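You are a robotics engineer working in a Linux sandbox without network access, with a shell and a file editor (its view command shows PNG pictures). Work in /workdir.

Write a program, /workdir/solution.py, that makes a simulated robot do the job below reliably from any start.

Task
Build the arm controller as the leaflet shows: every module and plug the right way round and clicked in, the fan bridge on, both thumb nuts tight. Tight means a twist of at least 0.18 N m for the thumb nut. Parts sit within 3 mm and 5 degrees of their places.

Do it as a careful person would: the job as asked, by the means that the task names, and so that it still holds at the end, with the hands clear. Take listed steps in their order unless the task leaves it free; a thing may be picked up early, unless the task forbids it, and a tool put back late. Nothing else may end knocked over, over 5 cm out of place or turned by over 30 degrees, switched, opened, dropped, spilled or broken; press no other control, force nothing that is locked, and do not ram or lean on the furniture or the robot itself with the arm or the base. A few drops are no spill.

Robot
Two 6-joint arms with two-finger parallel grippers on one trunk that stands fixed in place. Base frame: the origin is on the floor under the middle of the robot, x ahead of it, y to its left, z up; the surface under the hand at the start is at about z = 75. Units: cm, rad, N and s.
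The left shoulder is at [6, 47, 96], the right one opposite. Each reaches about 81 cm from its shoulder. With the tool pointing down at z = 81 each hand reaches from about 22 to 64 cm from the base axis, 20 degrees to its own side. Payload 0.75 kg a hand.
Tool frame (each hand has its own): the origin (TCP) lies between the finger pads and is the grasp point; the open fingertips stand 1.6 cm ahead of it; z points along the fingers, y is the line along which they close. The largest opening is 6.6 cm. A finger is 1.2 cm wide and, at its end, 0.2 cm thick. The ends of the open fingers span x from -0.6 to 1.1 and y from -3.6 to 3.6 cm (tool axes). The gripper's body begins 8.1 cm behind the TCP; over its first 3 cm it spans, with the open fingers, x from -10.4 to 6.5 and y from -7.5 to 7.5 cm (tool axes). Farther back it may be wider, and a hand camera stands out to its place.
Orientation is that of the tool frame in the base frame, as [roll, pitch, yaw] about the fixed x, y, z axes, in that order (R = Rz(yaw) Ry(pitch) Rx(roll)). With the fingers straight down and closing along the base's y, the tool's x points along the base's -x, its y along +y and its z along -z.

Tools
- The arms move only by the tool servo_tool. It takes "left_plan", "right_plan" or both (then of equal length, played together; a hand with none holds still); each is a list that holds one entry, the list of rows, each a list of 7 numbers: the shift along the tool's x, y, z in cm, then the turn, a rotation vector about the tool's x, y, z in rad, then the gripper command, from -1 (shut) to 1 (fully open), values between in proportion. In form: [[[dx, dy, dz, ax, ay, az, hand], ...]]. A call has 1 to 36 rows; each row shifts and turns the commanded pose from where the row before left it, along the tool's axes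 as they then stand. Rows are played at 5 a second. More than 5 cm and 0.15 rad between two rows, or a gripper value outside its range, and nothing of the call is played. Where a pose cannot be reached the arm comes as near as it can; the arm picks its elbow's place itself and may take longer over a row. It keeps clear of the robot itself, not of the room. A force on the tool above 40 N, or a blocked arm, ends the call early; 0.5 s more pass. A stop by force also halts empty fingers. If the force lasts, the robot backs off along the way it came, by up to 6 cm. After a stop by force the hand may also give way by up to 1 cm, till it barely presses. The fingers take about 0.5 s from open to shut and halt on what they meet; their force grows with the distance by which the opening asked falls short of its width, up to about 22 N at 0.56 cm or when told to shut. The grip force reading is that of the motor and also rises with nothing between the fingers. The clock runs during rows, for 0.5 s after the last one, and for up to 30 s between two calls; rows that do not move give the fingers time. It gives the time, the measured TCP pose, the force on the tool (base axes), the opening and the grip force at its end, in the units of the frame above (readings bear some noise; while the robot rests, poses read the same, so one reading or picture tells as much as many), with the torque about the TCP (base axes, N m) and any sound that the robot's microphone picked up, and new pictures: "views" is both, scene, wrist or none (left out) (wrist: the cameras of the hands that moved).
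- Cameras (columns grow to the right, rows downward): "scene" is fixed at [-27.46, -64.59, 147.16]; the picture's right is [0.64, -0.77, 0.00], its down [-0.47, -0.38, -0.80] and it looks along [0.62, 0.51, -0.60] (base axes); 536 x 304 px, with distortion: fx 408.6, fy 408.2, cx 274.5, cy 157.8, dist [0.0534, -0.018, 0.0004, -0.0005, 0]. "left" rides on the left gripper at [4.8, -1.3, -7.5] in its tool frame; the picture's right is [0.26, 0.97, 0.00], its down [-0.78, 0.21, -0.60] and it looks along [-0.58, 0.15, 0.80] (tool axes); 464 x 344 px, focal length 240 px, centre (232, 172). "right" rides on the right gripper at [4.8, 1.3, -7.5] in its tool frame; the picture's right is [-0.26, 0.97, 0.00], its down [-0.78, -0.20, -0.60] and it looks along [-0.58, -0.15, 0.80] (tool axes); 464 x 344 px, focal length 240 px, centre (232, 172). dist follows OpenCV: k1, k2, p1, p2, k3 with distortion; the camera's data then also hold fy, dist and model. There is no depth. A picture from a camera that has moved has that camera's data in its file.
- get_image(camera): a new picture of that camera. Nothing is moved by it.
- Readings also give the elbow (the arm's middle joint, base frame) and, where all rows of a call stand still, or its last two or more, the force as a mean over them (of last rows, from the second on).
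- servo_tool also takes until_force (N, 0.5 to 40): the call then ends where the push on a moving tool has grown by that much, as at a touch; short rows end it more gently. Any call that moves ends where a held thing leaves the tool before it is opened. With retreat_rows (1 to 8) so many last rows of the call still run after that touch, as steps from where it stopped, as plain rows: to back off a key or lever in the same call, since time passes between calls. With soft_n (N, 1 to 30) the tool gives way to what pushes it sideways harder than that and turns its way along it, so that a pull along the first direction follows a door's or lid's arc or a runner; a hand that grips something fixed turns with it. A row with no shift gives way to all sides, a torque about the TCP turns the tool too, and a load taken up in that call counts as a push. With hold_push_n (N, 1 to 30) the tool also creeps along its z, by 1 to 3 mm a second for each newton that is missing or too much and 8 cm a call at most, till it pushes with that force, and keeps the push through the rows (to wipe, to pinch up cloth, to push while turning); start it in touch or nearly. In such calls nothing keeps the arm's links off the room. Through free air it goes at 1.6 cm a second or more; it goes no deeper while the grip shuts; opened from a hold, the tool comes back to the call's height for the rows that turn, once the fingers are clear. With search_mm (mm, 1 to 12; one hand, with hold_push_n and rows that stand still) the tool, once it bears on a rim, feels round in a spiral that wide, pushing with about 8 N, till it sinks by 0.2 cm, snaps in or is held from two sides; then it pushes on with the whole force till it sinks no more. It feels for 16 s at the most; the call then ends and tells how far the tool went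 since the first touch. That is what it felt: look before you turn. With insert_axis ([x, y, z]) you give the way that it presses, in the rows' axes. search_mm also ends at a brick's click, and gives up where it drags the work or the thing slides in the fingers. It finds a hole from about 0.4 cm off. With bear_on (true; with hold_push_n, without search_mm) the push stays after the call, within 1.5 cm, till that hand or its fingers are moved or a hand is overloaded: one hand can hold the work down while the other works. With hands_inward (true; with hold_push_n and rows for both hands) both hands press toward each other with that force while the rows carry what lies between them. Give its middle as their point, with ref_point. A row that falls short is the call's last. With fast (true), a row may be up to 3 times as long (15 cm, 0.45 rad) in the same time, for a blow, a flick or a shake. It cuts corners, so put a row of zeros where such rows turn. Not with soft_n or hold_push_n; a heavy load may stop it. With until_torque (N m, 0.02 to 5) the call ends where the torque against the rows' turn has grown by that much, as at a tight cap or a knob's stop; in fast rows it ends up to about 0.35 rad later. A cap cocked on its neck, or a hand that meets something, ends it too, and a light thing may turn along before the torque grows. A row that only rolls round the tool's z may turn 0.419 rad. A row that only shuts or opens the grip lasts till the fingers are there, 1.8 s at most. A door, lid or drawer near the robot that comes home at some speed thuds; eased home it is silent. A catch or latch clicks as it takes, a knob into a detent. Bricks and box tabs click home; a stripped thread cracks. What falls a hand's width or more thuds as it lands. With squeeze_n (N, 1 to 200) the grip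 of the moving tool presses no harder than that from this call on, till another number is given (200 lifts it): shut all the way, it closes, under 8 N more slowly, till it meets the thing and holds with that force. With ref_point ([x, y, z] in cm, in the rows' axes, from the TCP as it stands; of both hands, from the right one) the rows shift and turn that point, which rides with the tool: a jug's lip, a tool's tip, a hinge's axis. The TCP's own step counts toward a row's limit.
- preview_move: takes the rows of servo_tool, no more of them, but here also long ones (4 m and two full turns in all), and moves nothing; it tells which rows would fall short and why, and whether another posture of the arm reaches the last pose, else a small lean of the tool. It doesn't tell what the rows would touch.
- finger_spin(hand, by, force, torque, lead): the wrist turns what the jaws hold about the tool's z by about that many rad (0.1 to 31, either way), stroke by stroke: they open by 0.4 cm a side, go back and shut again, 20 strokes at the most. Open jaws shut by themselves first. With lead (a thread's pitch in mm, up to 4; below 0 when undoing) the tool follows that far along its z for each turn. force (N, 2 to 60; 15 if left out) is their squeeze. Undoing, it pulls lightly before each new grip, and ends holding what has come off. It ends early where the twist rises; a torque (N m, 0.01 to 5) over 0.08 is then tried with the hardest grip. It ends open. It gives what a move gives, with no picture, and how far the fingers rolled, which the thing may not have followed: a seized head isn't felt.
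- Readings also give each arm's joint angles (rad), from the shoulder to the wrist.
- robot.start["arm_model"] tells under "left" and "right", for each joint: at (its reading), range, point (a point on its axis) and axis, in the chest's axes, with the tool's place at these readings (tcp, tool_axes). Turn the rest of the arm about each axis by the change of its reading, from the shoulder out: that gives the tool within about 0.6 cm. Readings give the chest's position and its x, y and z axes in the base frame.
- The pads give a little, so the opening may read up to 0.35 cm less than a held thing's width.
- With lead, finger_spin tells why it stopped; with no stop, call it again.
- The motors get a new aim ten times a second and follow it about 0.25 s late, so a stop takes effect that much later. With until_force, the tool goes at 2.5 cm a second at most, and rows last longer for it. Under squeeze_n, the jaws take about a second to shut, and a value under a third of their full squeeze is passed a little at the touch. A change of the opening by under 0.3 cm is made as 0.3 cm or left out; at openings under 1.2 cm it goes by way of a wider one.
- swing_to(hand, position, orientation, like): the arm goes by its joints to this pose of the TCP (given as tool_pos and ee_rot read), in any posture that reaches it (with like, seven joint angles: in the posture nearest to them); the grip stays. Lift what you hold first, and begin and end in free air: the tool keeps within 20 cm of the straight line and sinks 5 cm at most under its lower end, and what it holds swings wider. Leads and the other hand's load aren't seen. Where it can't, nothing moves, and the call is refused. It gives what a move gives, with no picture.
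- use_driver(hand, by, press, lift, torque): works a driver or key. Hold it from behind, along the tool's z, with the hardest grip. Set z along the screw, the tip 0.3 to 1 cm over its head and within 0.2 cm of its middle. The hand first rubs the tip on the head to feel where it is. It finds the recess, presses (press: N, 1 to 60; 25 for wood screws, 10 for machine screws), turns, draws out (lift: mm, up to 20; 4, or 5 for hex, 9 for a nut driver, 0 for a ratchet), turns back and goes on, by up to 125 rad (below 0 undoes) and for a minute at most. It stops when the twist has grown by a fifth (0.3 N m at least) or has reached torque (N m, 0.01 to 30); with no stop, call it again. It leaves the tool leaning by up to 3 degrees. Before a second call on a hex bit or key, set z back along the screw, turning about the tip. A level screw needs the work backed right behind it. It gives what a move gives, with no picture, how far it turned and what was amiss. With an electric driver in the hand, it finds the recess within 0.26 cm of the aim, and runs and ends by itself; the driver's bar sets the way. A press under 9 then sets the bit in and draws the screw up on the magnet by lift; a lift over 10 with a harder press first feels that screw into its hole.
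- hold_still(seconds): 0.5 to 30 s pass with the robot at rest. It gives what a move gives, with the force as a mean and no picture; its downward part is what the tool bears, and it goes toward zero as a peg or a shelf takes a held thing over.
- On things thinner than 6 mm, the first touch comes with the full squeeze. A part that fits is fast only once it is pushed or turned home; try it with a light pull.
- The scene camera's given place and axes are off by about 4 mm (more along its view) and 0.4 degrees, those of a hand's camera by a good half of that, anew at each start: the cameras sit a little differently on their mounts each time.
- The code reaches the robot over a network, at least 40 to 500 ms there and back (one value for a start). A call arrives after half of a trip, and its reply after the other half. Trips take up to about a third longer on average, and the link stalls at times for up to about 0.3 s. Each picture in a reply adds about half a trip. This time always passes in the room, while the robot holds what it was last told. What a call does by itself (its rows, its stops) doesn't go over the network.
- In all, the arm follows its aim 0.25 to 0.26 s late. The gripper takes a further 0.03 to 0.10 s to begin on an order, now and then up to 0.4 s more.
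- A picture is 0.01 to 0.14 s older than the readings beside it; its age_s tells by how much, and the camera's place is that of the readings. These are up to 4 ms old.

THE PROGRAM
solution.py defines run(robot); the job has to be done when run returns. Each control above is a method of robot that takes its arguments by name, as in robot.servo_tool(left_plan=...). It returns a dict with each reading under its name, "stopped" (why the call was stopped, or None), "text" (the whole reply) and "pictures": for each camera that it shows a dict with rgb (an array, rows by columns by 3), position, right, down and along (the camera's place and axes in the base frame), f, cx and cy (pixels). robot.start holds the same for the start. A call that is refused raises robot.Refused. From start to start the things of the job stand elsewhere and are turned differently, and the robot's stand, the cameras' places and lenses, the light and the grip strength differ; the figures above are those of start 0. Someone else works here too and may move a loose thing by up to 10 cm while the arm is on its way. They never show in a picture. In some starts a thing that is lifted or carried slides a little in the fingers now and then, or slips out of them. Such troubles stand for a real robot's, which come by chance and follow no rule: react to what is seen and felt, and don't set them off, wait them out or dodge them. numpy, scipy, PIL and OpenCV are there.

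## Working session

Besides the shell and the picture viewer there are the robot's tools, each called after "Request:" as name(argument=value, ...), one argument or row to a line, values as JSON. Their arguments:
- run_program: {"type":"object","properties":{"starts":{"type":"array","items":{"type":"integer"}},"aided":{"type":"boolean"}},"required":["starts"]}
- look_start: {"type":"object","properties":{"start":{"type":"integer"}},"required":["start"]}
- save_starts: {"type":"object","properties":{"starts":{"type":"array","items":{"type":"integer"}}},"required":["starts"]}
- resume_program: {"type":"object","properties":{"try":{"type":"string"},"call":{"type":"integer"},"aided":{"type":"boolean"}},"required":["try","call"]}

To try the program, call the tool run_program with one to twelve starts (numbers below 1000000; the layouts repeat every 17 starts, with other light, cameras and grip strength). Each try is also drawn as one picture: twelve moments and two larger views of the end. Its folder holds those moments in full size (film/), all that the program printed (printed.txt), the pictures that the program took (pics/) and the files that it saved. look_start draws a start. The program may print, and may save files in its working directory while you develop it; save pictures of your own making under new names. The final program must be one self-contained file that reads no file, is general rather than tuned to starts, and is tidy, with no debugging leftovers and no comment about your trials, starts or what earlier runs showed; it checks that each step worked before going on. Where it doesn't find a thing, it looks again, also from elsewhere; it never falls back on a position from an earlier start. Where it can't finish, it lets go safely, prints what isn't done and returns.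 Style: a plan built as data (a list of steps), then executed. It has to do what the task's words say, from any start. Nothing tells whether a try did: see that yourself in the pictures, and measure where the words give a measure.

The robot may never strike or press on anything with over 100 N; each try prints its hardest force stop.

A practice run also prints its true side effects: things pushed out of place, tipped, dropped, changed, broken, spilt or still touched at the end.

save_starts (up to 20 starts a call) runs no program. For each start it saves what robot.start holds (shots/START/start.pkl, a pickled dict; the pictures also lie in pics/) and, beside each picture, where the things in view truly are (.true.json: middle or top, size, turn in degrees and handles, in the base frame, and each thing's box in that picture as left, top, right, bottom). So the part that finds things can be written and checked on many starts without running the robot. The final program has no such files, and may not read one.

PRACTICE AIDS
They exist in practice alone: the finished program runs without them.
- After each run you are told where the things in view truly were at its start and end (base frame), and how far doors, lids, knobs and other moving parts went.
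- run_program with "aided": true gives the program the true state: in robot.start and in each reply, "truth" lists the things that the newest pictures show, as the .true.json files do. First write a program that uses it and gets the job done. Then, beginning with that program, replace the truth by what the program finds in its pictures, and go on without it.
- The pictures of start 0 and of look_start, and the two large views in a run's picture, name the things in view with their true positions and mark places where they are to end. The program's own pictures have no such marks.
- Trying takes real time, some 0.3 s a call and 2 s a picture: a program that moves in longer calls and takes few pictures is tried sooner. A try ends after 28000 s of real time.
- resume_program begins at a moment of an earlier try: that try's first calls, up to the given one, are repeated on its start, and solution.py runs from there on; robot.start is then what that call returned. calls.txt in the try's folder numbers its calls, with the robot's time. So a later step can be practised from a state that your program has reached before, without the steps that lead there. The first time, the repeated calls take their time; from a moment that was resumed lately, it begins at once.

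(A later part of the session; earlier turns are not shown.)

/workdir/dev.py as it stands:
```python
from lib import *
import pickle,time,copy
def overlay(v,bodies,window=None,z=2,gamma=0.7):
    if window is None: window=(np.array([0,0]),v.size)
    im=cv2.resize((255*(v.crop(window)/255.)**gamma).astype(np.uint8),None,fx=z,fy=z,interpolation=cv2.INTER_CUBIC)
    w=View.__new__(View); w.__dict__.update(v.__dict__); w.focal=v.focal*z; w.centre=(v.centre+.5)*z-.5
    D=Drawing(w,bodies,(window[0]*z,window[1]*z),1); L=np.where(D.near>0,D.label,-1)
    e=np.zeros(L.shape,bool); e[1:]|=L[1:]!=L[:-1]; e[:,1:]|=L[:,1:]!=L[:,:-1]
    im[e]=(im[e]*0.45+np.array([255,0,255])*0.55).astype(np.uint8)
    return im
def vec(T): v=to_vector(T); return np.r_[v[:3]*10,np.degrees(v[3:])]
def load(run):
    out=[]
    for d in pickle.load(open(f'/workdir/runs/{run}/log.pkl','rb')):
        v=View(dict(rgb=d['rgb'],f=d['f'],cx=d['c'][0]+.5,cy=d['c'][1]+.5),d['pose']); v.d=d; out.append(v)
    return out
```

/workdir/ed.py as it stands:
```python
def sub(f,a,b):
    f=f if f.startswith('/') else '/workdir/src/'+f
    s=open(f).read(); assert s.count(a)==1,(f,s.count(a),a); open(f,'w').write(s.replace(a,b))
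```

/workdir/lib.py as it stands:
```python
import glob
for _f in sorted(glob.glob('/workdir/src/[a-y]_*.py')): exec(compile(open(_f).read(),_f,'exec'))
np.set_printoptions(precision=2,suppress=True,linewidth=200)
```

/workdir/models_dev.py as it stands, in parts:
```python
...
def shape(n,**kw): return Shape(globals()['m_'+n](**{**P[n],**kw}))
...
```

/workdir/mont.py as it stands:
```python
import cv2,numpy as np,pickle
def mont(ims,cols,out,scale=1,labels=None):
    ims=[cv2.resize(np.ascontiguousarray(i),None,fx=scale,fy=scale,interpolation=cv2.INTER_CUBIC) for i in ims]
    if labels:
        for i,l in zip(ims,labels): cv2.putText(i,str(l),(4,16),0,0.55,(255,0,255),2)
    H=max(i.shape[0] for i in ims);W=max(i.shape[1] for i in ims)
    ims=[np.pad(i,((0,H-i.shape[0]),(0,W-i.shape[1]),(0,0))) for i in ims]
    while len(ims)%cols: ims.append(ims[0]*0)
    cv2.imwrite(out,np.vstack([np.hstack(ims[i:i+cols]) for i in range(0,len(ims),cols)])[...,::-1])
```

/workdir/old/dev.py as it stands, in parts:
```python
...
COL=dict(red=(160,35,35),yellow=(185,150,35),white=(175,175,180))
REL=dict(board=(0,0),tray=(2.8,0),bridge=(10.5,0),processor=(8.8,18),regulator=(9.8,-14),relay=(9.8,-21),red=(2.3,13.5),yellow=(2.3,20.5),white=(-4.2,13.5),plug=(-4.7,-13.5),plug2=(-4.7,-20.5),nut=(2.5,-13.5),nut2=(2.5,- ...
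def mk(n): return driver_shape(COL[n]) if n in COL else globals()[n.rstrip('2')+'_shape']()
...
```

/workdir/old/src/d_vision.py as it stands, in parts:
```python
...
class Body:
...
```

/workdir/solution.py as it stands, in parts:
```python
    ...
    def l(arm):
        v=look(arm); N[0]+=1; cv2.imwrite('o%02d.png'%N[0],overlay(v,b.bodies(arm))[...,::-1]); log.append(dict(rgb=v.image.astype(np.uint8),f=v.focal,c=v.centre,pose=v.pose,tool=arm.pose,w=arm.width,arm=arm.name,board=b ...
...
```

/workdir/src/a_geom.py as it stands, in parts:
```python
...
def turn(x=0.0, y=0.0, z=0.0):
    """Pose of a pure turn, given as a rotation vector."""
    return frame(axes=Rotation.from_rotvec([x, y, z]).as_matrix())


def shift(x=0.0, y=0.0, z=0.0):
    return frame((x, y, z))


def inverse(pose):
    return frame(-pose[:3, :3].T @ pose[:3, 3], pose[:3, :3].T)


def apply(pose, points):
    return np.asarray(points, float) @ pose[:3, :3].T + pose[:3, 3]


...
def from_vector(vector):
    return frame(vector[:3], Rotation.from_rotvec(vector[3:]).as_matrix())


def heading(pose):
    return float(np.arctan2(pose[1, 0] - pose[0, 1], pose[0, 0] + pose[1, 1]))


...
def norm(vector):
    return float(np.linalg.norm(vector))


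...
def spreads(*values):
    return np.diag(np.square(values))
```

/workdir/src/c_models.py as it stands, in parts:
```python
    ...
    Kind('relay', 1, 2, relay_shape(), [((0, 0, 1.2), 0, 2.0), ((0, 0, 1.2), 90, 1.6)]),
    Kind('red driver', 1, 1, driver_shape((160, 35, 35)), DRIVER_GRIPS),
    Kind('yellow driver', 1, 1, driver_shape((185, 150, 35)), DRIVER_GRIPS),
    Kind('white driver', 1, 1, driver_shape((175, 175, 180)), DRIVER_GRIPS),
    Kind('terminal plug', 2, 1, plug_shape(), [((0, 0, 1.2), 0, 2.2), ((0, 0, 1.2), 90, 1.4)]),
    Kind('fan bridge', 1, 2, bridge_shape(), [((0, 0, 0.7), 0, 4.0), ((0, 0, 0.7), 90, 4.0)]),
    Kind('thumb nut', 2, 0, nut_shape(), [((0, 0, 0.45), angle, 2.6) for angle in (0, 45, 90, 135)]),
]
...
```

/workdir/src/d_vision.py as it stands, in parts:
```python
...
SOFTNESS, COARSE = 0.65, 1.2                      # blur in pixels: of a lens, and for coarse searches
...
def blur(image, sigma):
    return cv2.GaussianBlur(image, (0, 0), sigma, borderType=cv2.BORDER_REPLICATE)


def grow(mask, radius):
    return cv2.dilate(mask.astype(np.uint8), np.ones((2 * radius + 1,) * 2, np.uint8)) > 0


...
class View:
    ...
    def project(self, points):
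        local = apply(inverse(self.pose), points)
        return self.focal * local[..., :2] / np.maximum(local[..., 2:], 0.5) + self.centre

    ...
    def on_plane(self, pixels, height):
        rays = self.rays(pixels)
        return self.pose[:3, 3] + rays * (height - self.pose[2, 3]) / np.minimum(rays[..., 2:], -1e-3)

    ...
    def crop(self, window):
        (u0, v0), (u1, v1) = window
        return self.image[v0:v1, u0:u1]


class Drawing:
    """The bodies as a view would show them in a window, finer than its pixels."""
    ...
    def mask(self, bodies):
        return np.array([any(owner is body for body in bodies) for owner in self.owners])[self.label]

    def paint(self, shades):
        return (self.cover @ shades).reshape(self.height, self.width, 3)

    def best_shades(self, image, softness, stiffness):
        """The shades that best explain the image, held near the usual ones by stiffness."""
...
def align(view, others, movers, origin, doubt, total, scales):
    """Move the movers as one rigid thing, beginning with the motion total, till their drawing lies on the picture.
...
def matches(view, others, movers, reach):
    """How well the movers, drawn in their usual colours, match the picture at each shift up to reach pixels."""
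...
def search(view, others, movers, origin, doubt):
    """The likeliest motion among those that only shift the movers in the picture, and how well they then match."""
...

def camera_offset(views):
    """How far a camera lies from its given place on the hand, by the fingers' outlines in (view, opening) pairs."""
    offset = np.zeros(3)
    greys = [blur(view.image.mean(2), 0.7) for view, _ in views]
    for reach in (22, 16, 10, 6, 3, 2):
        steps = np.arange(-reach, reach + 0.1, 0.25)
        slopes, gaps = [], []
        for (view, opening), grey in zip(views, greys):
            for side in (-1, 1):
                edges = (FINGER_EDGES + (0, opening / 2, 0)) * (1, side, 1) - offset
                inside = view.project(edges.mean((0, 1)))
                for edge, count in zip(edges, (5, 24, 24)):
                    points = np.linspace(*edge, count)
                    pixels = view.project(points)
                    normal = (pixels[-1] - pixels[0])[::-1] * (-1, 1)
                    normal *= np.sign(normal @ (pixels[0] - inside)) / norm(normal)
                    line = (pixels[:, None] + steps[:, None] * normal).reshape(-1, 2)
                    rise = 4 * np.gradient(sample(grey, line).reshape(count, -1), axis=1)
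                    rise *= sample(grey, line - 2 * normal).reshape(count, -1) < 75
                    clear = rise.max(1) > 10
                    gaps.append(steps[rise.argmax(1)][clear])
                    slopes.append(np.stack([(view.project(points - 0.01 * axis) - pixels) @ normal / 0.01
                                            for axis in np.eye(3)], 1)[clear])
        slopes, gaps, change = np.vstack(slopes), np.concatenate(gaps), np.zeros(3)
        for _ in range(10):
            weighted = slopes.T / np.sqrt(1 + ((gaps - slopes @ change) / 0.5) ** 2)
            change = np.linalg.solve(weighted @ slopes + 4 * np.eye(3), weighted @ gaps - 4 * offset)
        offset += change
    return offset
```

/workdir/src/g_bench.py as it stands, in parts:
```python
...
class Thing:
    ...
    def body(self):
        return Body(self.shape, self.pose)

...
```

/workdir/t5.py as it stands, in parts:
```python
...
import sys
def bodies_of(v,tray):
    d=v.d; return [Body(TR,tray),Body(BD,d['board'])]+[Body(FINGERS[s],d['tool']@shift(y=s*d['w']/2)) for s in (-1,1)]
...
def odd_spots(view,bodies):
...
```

View /workdir/v/a.png

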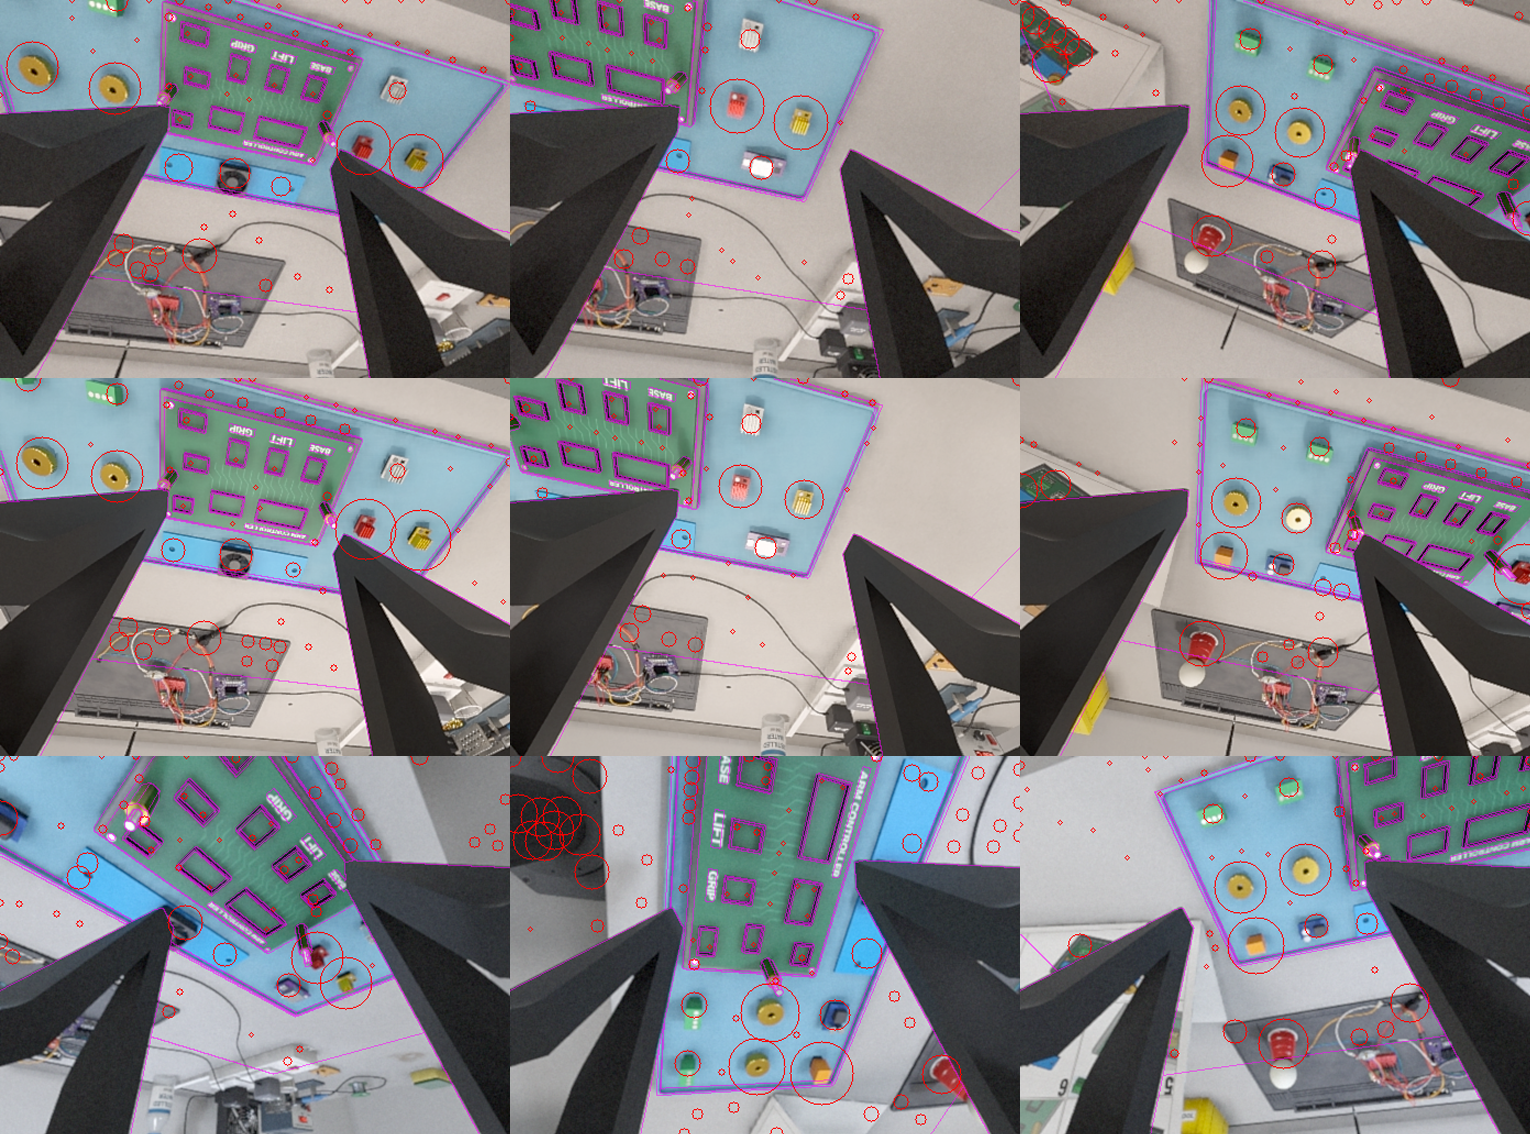

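```bash
cd /workdir; cat > t6.py <<'E'
from dev import *
import sys
src=open('t5.py').read(); exec(src[src.index('def bodies_of'):src.index('ims=[]')])
REL={'fan bridge':[(10.5,0)],'processor':[(8.8,18)],'regulator':[(9.8,-14)],'relay':[(9.8,-21)],'red driver':[(2.3,13.5)],'yellow driver':[(2.3,20.5)],'white driver':[(-4.2,13.5)],'terminal plug':[(-4.7,-13.5),(-4.7,-20.5)],'thumb nut':[(2.5,-13.5),(2.5,-20.5)]}
def yaws(kind):
    if not kind.symmetry: return [0.]
    n=4*int(np.ceil(kind.shape.radius*2*np.pi/0.9/4)); return np.arange(n//kind.symmetry)*2*np.pi/n
def likeness(v,bs,b): return matches(v,bs,[b],1).max()
for run in sys.argv[1:]:
    V=load(run); t0=time.time(); print(run)
    for vi,v in list(enumerate(V))[-3:]:
        B=v.d['board']; bs=bodies_of(v,B@shift(2.8,0,-.4)); P,odd=odd_spots(v,bs)
        for p in P:
            w=v.on_plane(p,FLOOR+1.2); l=apply(inverse(B),w)
            if odd[p[1],p[0]]<1.3 or abs(l[0]-2.8)>11 or abs(l[1])>25.5: continue
            d,truth=min((norm(l[:2]-q),n) for n,Q in REL.items() for q in Q); truth=truth if d<1.8 else '-'
            res=[]
            for kind in KIT:
                tr=[]
                for yaw in yaws(kind):
                    o=shift(*w[:2],FLOOR)@turn(z=heading(B)+yaw); m,s=search(v,bs,[Body(kind.shape,o)],o,spreads(.4,.4,0,0,0,0)); tr.append((s,o@from_vector(m)))
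                s,o=max(tr,key=lambda t:t[0])
                f=align(v,bs,[Body(kind.shape,o)],o,spreads(.2,.2,.02,.002,.002,.2),np.zeros(6),(1.5,1,.7)); o=f.motion@o
                res.append((likeness(v,bs,Body(kind.shape,o)),s,f.agreement,kind.name,np.degrees(heading(inverse(B)@o))))
            res.sort(reverse=True)
            print(' v%d %-13s odd %.1f'%(vi,truth,odd[p[1],p[0]]),'OK ' if res[0][3]==truth else 'BAD',' | '.join('%.2f %.2f %.2f %s %.0f'%r for r in res[:2]))
    print(time.time()-t0)
E
export OMP_NUM_THREADS=1; python3 t6.py 024_start{1,7}
```

```text
024_start1
 v4 terminal plug odd 2.7 OK  0.84 0.79 0.92 terminal plug 0 | 0.58 0.51 0.42 regulator 88
 v4 thumb nut     odd 6.2 OK  0.84 0.82 0.83 thumb nut 2 | 0.53 0.53 0.54 relay 157
 v4 thumb nut     odd 6.2 OK  0.81 0.79 0.83 thumb nut -2 | 0.52 0.52 0.57 relay 156
 v4 white driver  odd 2.0 OK  0.67 0.66 0.76 white driver -0 | 0.47 0.46 0.38 terminal plug 88
 v4 red driver    odd 6.3 OK  0.87 0.86 0.93 red driver -1 | 0.76 0.76 0.92 yellow driver -2
 v4 yellow driver odd 6.5 OK  0.85 0.85 0.83 yellow driver -1 | 0.77 0.77 0.84 red driver -1
 v4 -             odd 3.4 BAD 0.40 0.35 0.58 terminal plug 32 | 0.37 0.38 0.59 processor 0
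 v4 fan bridge    odd 3.7 OK  0.81 0.58 0.93 fan bridge -0 | 0.50 0.50 0.53 terminal plug 178
 v4 -             odd 2.4 BAD 0.45 0.40 0.49 processor -75 | 0.44 0.41 0.58 white driver -22
 v5 white driver  odd 2.4 BAD 0.47 0.47 0.62 processor -91 | 0.41 0.42 0.44 white driver 94
 v5 -             odd 1.4 BAD 0.65 0.48 0.00 red driver 112 | 0.55 0.42 0.00 yellow driver 112
 v5 red driver    odd 6.4 BAD 0.70 0.69 0.88 yellow driver 1 | 0.70 0.69 0.88 red driver 1
 v5 yellow driver odd 6.5 OK  0.73 0.73 0.84 yellow driver 0 | 0.71 0.71 0.84 white driver 0
 v5 -             odd 2.9 BAD 0.46 0.43 0.66 terminal plug 2 | 0.36 0.42 0.61 white driver -158
 v5 processor     odd 3.0 OK  0.65 0.64 0.91 processor 0 | 0.45 0.48 0.71 terminal plug 0
 v6 terminal plug odd 2.6 OK  0.85 0.84 0.91 terminal plug -0 | 0.47 0.49 0.32 regulator -90
 v6 terminal plug odd 2.5 OK  0.81 0.79 0.88 terminal plug -0 | 0.37 0.36 0.57 relay 0
 v6 -             odd 1.4 BAD 0.42 0.45 0.45 white driver -90 | 0.34 0.32 0.49 terminal plug 179
 v6 -             odd 1.6 BAD 0.46 0.47 0.55 white driver -89 | 0.45 0.45 0.28 regulator 90
 v6 -             odd 1.6 BAD 0.43 0.45 0.53 white driver -90 | 0.39 0.33 0.40 regulator 64
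 v6 -             odd 1.7 BAD 0.40 0.36 0.42 regulator 113 | 0.40 0.40 0.56 white driver -89
 v6 thumb nut     odd 5.8 OK  0.83 0.83 0.87 thumb nut 1 | 0.67 0.68 0.58 relay 134
 v6 -             odd 1.8 BAD 0.51 0.49 0.50 regulator 132 | 0.47 0.34 0.59 white driver -113
 v6 thumb nut     odd 6.0 OK  0.80 0.78 0.87 thumb nut -1 | 0.52 0.52 0.49 relay 1
 v6 relay         odd 6.2 OK  0.84 0.78 0.87 relay 0 | 0.75 0.74 0.76 yellow driver 179
 v6 regulator     odd 2.8 OK  0.84 0.75 0.91 regulator -0 | 0.55 0.54 0.51 red driver 180
 v6 -             odd 1.3 BAD 0.85 0.68 0.00 thumb nut -0 | 0.83 0.73 0.77 white driver 107
 v6 -             odd 2.7 BAD 0.40 0.39 0.47 regulator 180 | 0.40 0.39 0.62 terminal plug -31
 v6 red driver    odd 4.1 BAD 0.71 0.42 0.24 relay -4 | 0.45 0.43 0.55 yellow driver 155
39.6184196472168
024_start7
 v4 terminal plug odd 3.0 OK  0.87 0.55 0.92 terminal plug 1 | 0.47 0.39 0.66 yellow driver 92
 v4 terminal plug odd 2.7 OK  0.83 0.81 0.91 terminal plug 0 | 0.45 0.42 0.27 regulator 87
 v4 thumb nut     odd 6.1 OK  0.82 0.81 0.76 thumb nut 2 | 0.53 0.53 0.51 relay 158
 v4 white driver  odd 1.9 OK  0.72 0.72 0.73 white driver 0 | 0.51 0.51 0.32 terminal plug 91
 v4 thumb nut     odd 6.0 OK  0.77 0.75 0.79 thumb nut -1 | 0.48 0.52 0.49 relay 111
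 v4 red driver    odd 7.1 OK  0.85 0.86 0.91 red driver -1 | 0.75 0.77 0.91 yellow driver -1
 v4 yellow driver odd 7.1 OK  0.85 0.86 0.85 yellow driver -2 | 0.73 0.74 0.84 red driver -2
 v4 -             odd 2.9 BAD 0.43 0.42 0.58 terminal plug 31 | 0.42 0.39 0.58 regulator -90
 v4 fan bridge    odd 3.9 OK  0.77 0.53 0.94 fan bridge 0 | 0.49 0.48 0.45 terminal plug -176
 v4 -             odd 1.9 BAD 0.43 0.38 0.54 terminal plug 62 | 0.42 0.42 0.61 regulator -90
 v5 -             odd 1.8 BAD 0.59 0.60 0.54 white driver -21 | 0.55 0.57 0.52 red driver -21
 v5 -             odd 1.5 BAD 0.52 0.46 0.92 red driver -90 | 0.45 0.49 0.63 white driver -92
 v5 white driver  odd 2.3 OK  0.43 0.41 0.45 white driver 93 | 0.43 0.43 0.58 processor -91
 v5 red driver    odd 5.1 BAD 0.59 0.62 0.82 white driver -0 | 0.58 0.59 0.83 yellow driver -1
 v5 -             odd 1.4 BAD 0.73 0.44 0.00 relay 23 | 0.62 0.52 0.00 terminal plug 30
 v5 yellow driver odd 4.7 BAD 0.67 0.67 0.79 white driver 1 | 0.60 0.60 0.79 yellow driver 0
 v5 -             odd 2.4 BAD 0.46 0.47 0.66 white driver -0 | 0.43 0.42 0.59 terminal plug 29
 v5 processor     odd 2.5 OK  0.60 0.60 0.92 processor 1 | 0.47 0.50 0.64 terminal plug -0
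 v6 terminal plug odd 2.4 OK  0.78 0.78 0.90 terminal plug -0 | 0.35 0.34 0.58 relay -0
 v6 terminal plug odd 2.4 OK  0.74 0.74 0.87 terminal plug 0 | 0.33 0.33 0.38 red driver -90
 v6 -             odd 1.4 BAD 0.51 0.41 0.51 terminal plug -0 | 0.45 0.46 0.41 regulator -90
 v6 -             odd 1.4 BAD 0.48 0.32 0.36 terminal plug -57 | 0.42 0.20 0.54 relay 92
 v6 -             odd 1.4 BAD 0.48 0.49 0.46 regulator 88 | 0.41 0.32 0.18 relay 90
 v6 -             odd 1.4 BAD 0.72 0.40 0.58 terminal plug 1 | 0.50 0.34 0.18 processor 180
 v6 -             odd 1.4 BAD 0.74 0.37 0.63 terminal plug 1 | 0.50 0.51 0.43 regulator 88
 v6 thumb nut     odd 5.9 OK  0.87 0.87 0.86 thumb nut -1 | 0.57 0.59 0.52 relay -0
 v6 thumb nut     odd 3.5 BAD 0.52 0.53 0.46 white driver -89 | 0.45 0.45 0.90 thumb nut -1
 v6 -             odd 1.4 BAD 0.68 0.72 0.00 white driver 135 | 0.63 0.65 0.81 terminal plug -59
 v6 -             odd 1.4 BAD 0.58 0.49 0.64 regulator 93 | 0.48 0.50 0.39 terminal plug 177
 v6 relay         odd 5.5 OK  0.85 0.84 0.91 relay -1 | 0.77 0.74 0.77 white driver 89
 v6 regulator     odd 2.6 OK  0.84 0.81 0.92 regulator 0 | 0.62 0.61 0.54 red driver -180
 v6 red driver    odd 7.1 OK  0.84 0.83 0.88 red driver 1 | 0.75 0.74 0.88 yellow driver 2
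 v6 -             odd 1.9 BAD 0.52 0.47 0.57 white driver 160 | 0.48 0.47 0.50 processor -75
 v6 -             odd 1.9 BAD 0.44 0.48 0.69 processor -86 | 0.40 0.37 0.67 white driver -110
 v6 processor     odd 2.0 OK  0.48 0.44 0.59 processor 5 | 0.46 0.45 0.54 white driver 135
43.969221115112305
```

```bash
cd /workdir; python3 - <<'E'
from ed import sub
sub('d_vision.py','''def camera_offset''','''def tint(colours):
    """The mean hue of some colours, as a point whose distance from grey is their saturation."""
    red, green, blue = colours.T
    return (np.stack([red - green, (red + green) / 2 - blue]) / (colours.mean(1) + 10)).mean(1)


def appraise(view, others, body):
    """The share of a body that is in plain sight, and how far its tint is from what glare could make of the usual one."""
    window = view.window([body], 2)
    if window is None:
        return 0.0, 0.0
    drawing = Drawing(view, others + [body], window, 1)
    own = drawing.mask([body])
    whole = cv2.contourArea(cv2.convexHull(view.project(apply(body.pose, body.shape.points)).astype(np.float32)))
    inner = ~grow(~own, 1)
    if inner.sum() < 10:
        return 0.0, 0.0
    seen, usual = tint(view.crop(window)[inner]), tint(drawing.paint(drawing.shades)[inner])
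    return own.sum() / whole, norm(seen - usual * np.clip(seen @ usual / (usual @ usual + 1e-6), 0.35, 1.3))


def odd_spots(view, bodies):
    """The pixels round which the picture differs most from the drawing, the oddest first."""
    drawing = Drawing(view, bodies, (np.zeros(2, int), view.size), 1)
    model = blur(drawing.paint(drawing.best_shades(view.image, SOFTNESS, 50.0)), SOFTNESS)
    clear = ~grow(~drawing.known, 3)
    gap = (np.sqrt(view.image + 8) - np.sqrt(np.maximum(model, 0) + 8)) * clear[..., None]
    gap -= 0.6 * gap.mean(2, keepdims=True)
    oddness = blur(np.linalg.norm(blur(gap, 1.0), axis=2), 4.0) * clear
    rows, columns = np.nonzero((oddness >= cv2.dilate(oddness, np.ones((15, 15), np.uint8))) & (oddness > 1.5))
    return np.c_[columns, rows][np.argsort(-oddness[rows, columns])]


def camera_offset''')
s=open('t6.py').read()
s=s.replace("P,odd=odd_spots(v,bs)","P=odd_spots(v,bs)").replace("odd[p[1],p[0]]<1.3 or ","").replace("src.index('ims=[]')","src.index('def odd_spots')")
s=s.replace("res.append((likeness(v,bs,Body(kind.shape,o)),s,f.agreement,kind.name,np.degrees(heading(inverse(B)@o))))","""vis,ti=appraise(v,bs,Body(kind.shape,o)); lk=likeness(v,bs,Body(kind.shape,o))
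                if vis>0.55: res.append(((lk+f.agreement)/2-max(0,ti-0.1),lk,f.agreement,ti,vis,kind.name,np.degrees(heading(inverse(B)@o))))""")
i=s.index("            print(' v%d")
s=s[:i]+"""            if res and (truth!='-' or res[0][0]>0.5): print(' v%d %-6s'%(vi,truth[:6]),'   ' if res[0][5]==truth else 'BAD',' | '.join('%.2f (%.2f %.2f t%.2f v%.2f) %.6s %.0f'%r for r in res[:1]),*['| %.2f %.6s'%(r[0],r[5]) for r in res[1:2]])
    print(time.time()-t0)
"""
open('t6.py','w').write(s)
E
export OMP_NUM_THREADS=1; python3 t6.py 024_start7 > /tmp/a & python3 t6.py 024_start12 >/tmp/b; wait; cat /tmp/a /tmp/b
```

```text
024_start7
 v4 red dr     0.88 (0.85 0.91 t0.05 v0.92) red dr -1 | 0.20 fan br
 v4 yellow     0.85 (0.85 0.85 t0.01 v0.92) yellow -2 | 0.45 thumb 
 v4 thumb      0.79 (0.82 0.76 t0.10 v1.00) thumb  2 | 0.45 yellow
 v4 thumb      0.78 (0.77 0.79 t0.11 v0.99) thumb  -1 | 0.46 yellow
 v4 fan br     0.85 (0.77 0.94 t0.05 v0.95) fan br 0 | 0.36 regula
 v4 termin BAD -0.21 (0.30 0.34 t0.62 v0.56) thumb  -1
 v4 termin     0.87 (0.83 0.91 t0.05 v0.99) termin 0 | -0.07 white 
 v4 white      0.73 (0.72 0.73 t0.06 v0.94) white  0 | 0.41 yellow
 v5 red dr     0.70 (0.56 0.84 t0.05 v0.93) red dr -1 | 0.22 proces
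 v5 yellow     0.70 (0.60 0.79 t0.04 v0.95) yellow 0 | 0.44 relay
 v5 proces     0.76 (0.60 0.92 t0.06 v0.96) proces 1 | 0.41 white 
 v5 white  BAD 0.41 (0.43 0.58 t0.20 v1.00) proces -91 | 0.37 white 
 v6 red dr     0.86 (0.84 0.88 t0.05 v0.71) red dr 1 | -0.05 relay
 v6 thumb      0.86 (0.87 0.86 t0.10 v1.00) thumb  -1 | 0.45 yellow
 v6 relay      0.88 (0.85 0.91 t0.04 v0.99) relay -1 | 0.51 yellow
 v6 thumb      0.68 (0.45 0.90 t0.02 v1.01) thumb  -1 | 0.42 proces
 v6 regula     0.88 (0.84 0.92 t0.03 v0.94) regula 0 | 0.42 white 
 v6 termin     0.84 (0.78 0.90 t0.05 v1.00) termin -0 | 0.11 fan br
 v6 termin     0.80 (0.74 0.87 t0.05 v1.00) termin 0 | 0.17 fan br
 v6 proces BAD 0.45 (0.37 0.54 t0.02 v0.68) regula -48 | 0.43 proces
31.961421251296997
024_start12
 v7 red dr     0.88 (0.84 0.92 t0.05 v0.75) red dr -3 | 0.01 proces
 v7 yellow     0.82 (0.89 0.88 t0.17 v0.90) yellow -0 | 0.43 fan br
 v7 regula BAD -0.26 (0.54 0.63 t0.94 v0.55) yellow -88 | -0.68 thumb 
 v7 -      BAD 0.61 (0.79 0.78 t0.28 v0.96) proces 0 | 0.60 regula
 v8 relay      0.90 (0.89 0.90 t0.01 v0.98) relay 2 | 0.52 yellow
 v8 thumb      0.81 (0.81 0.82 t0.01 v1.00) thumb  1 | 0.52 yellow
 v8 thumb      0.81 (0.79 0.82 t0.03 v1.00) thumb  0 | 0.64 yellow
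 v8 regula     0.66 (0.69 0.87 t0.22 v0.92) regula -1 | 0.27 white 
 v8 termin     0.86 (0.82 0.89 t0.09 v1.00) termin 0 | -0.11 regula
 v8 termin     0.87 (0.84 0.92 t0.11 v0.99) termin -0 | -0.04 regula
 v9 relay      0.90 (0.87 0.92 t0.01 v0.98) relay -0 | 0.60 yellow
 v9 thumb      0.87 (0.83 0.90 t0.00 v1.00) thumb  -1 | 0.38 yellow
 v9 thumb      0.86 (0.85 0.87 t0.05 v1.00) thumb  1 | 0.52 yellow
 v9 regula     0.87 (0.85 0.90 t0.07 v0.95) regula 1 | 0.44 fan br
 v9 termin     0.75 (0.66 0.83 t0.06 v1.00) termin -0 | 0.14 fan br
 v9 termin     0.76 (0.67 0.86 t0.05 v1.00) termin -0 | 0.12 regula
48.97188091278076
```

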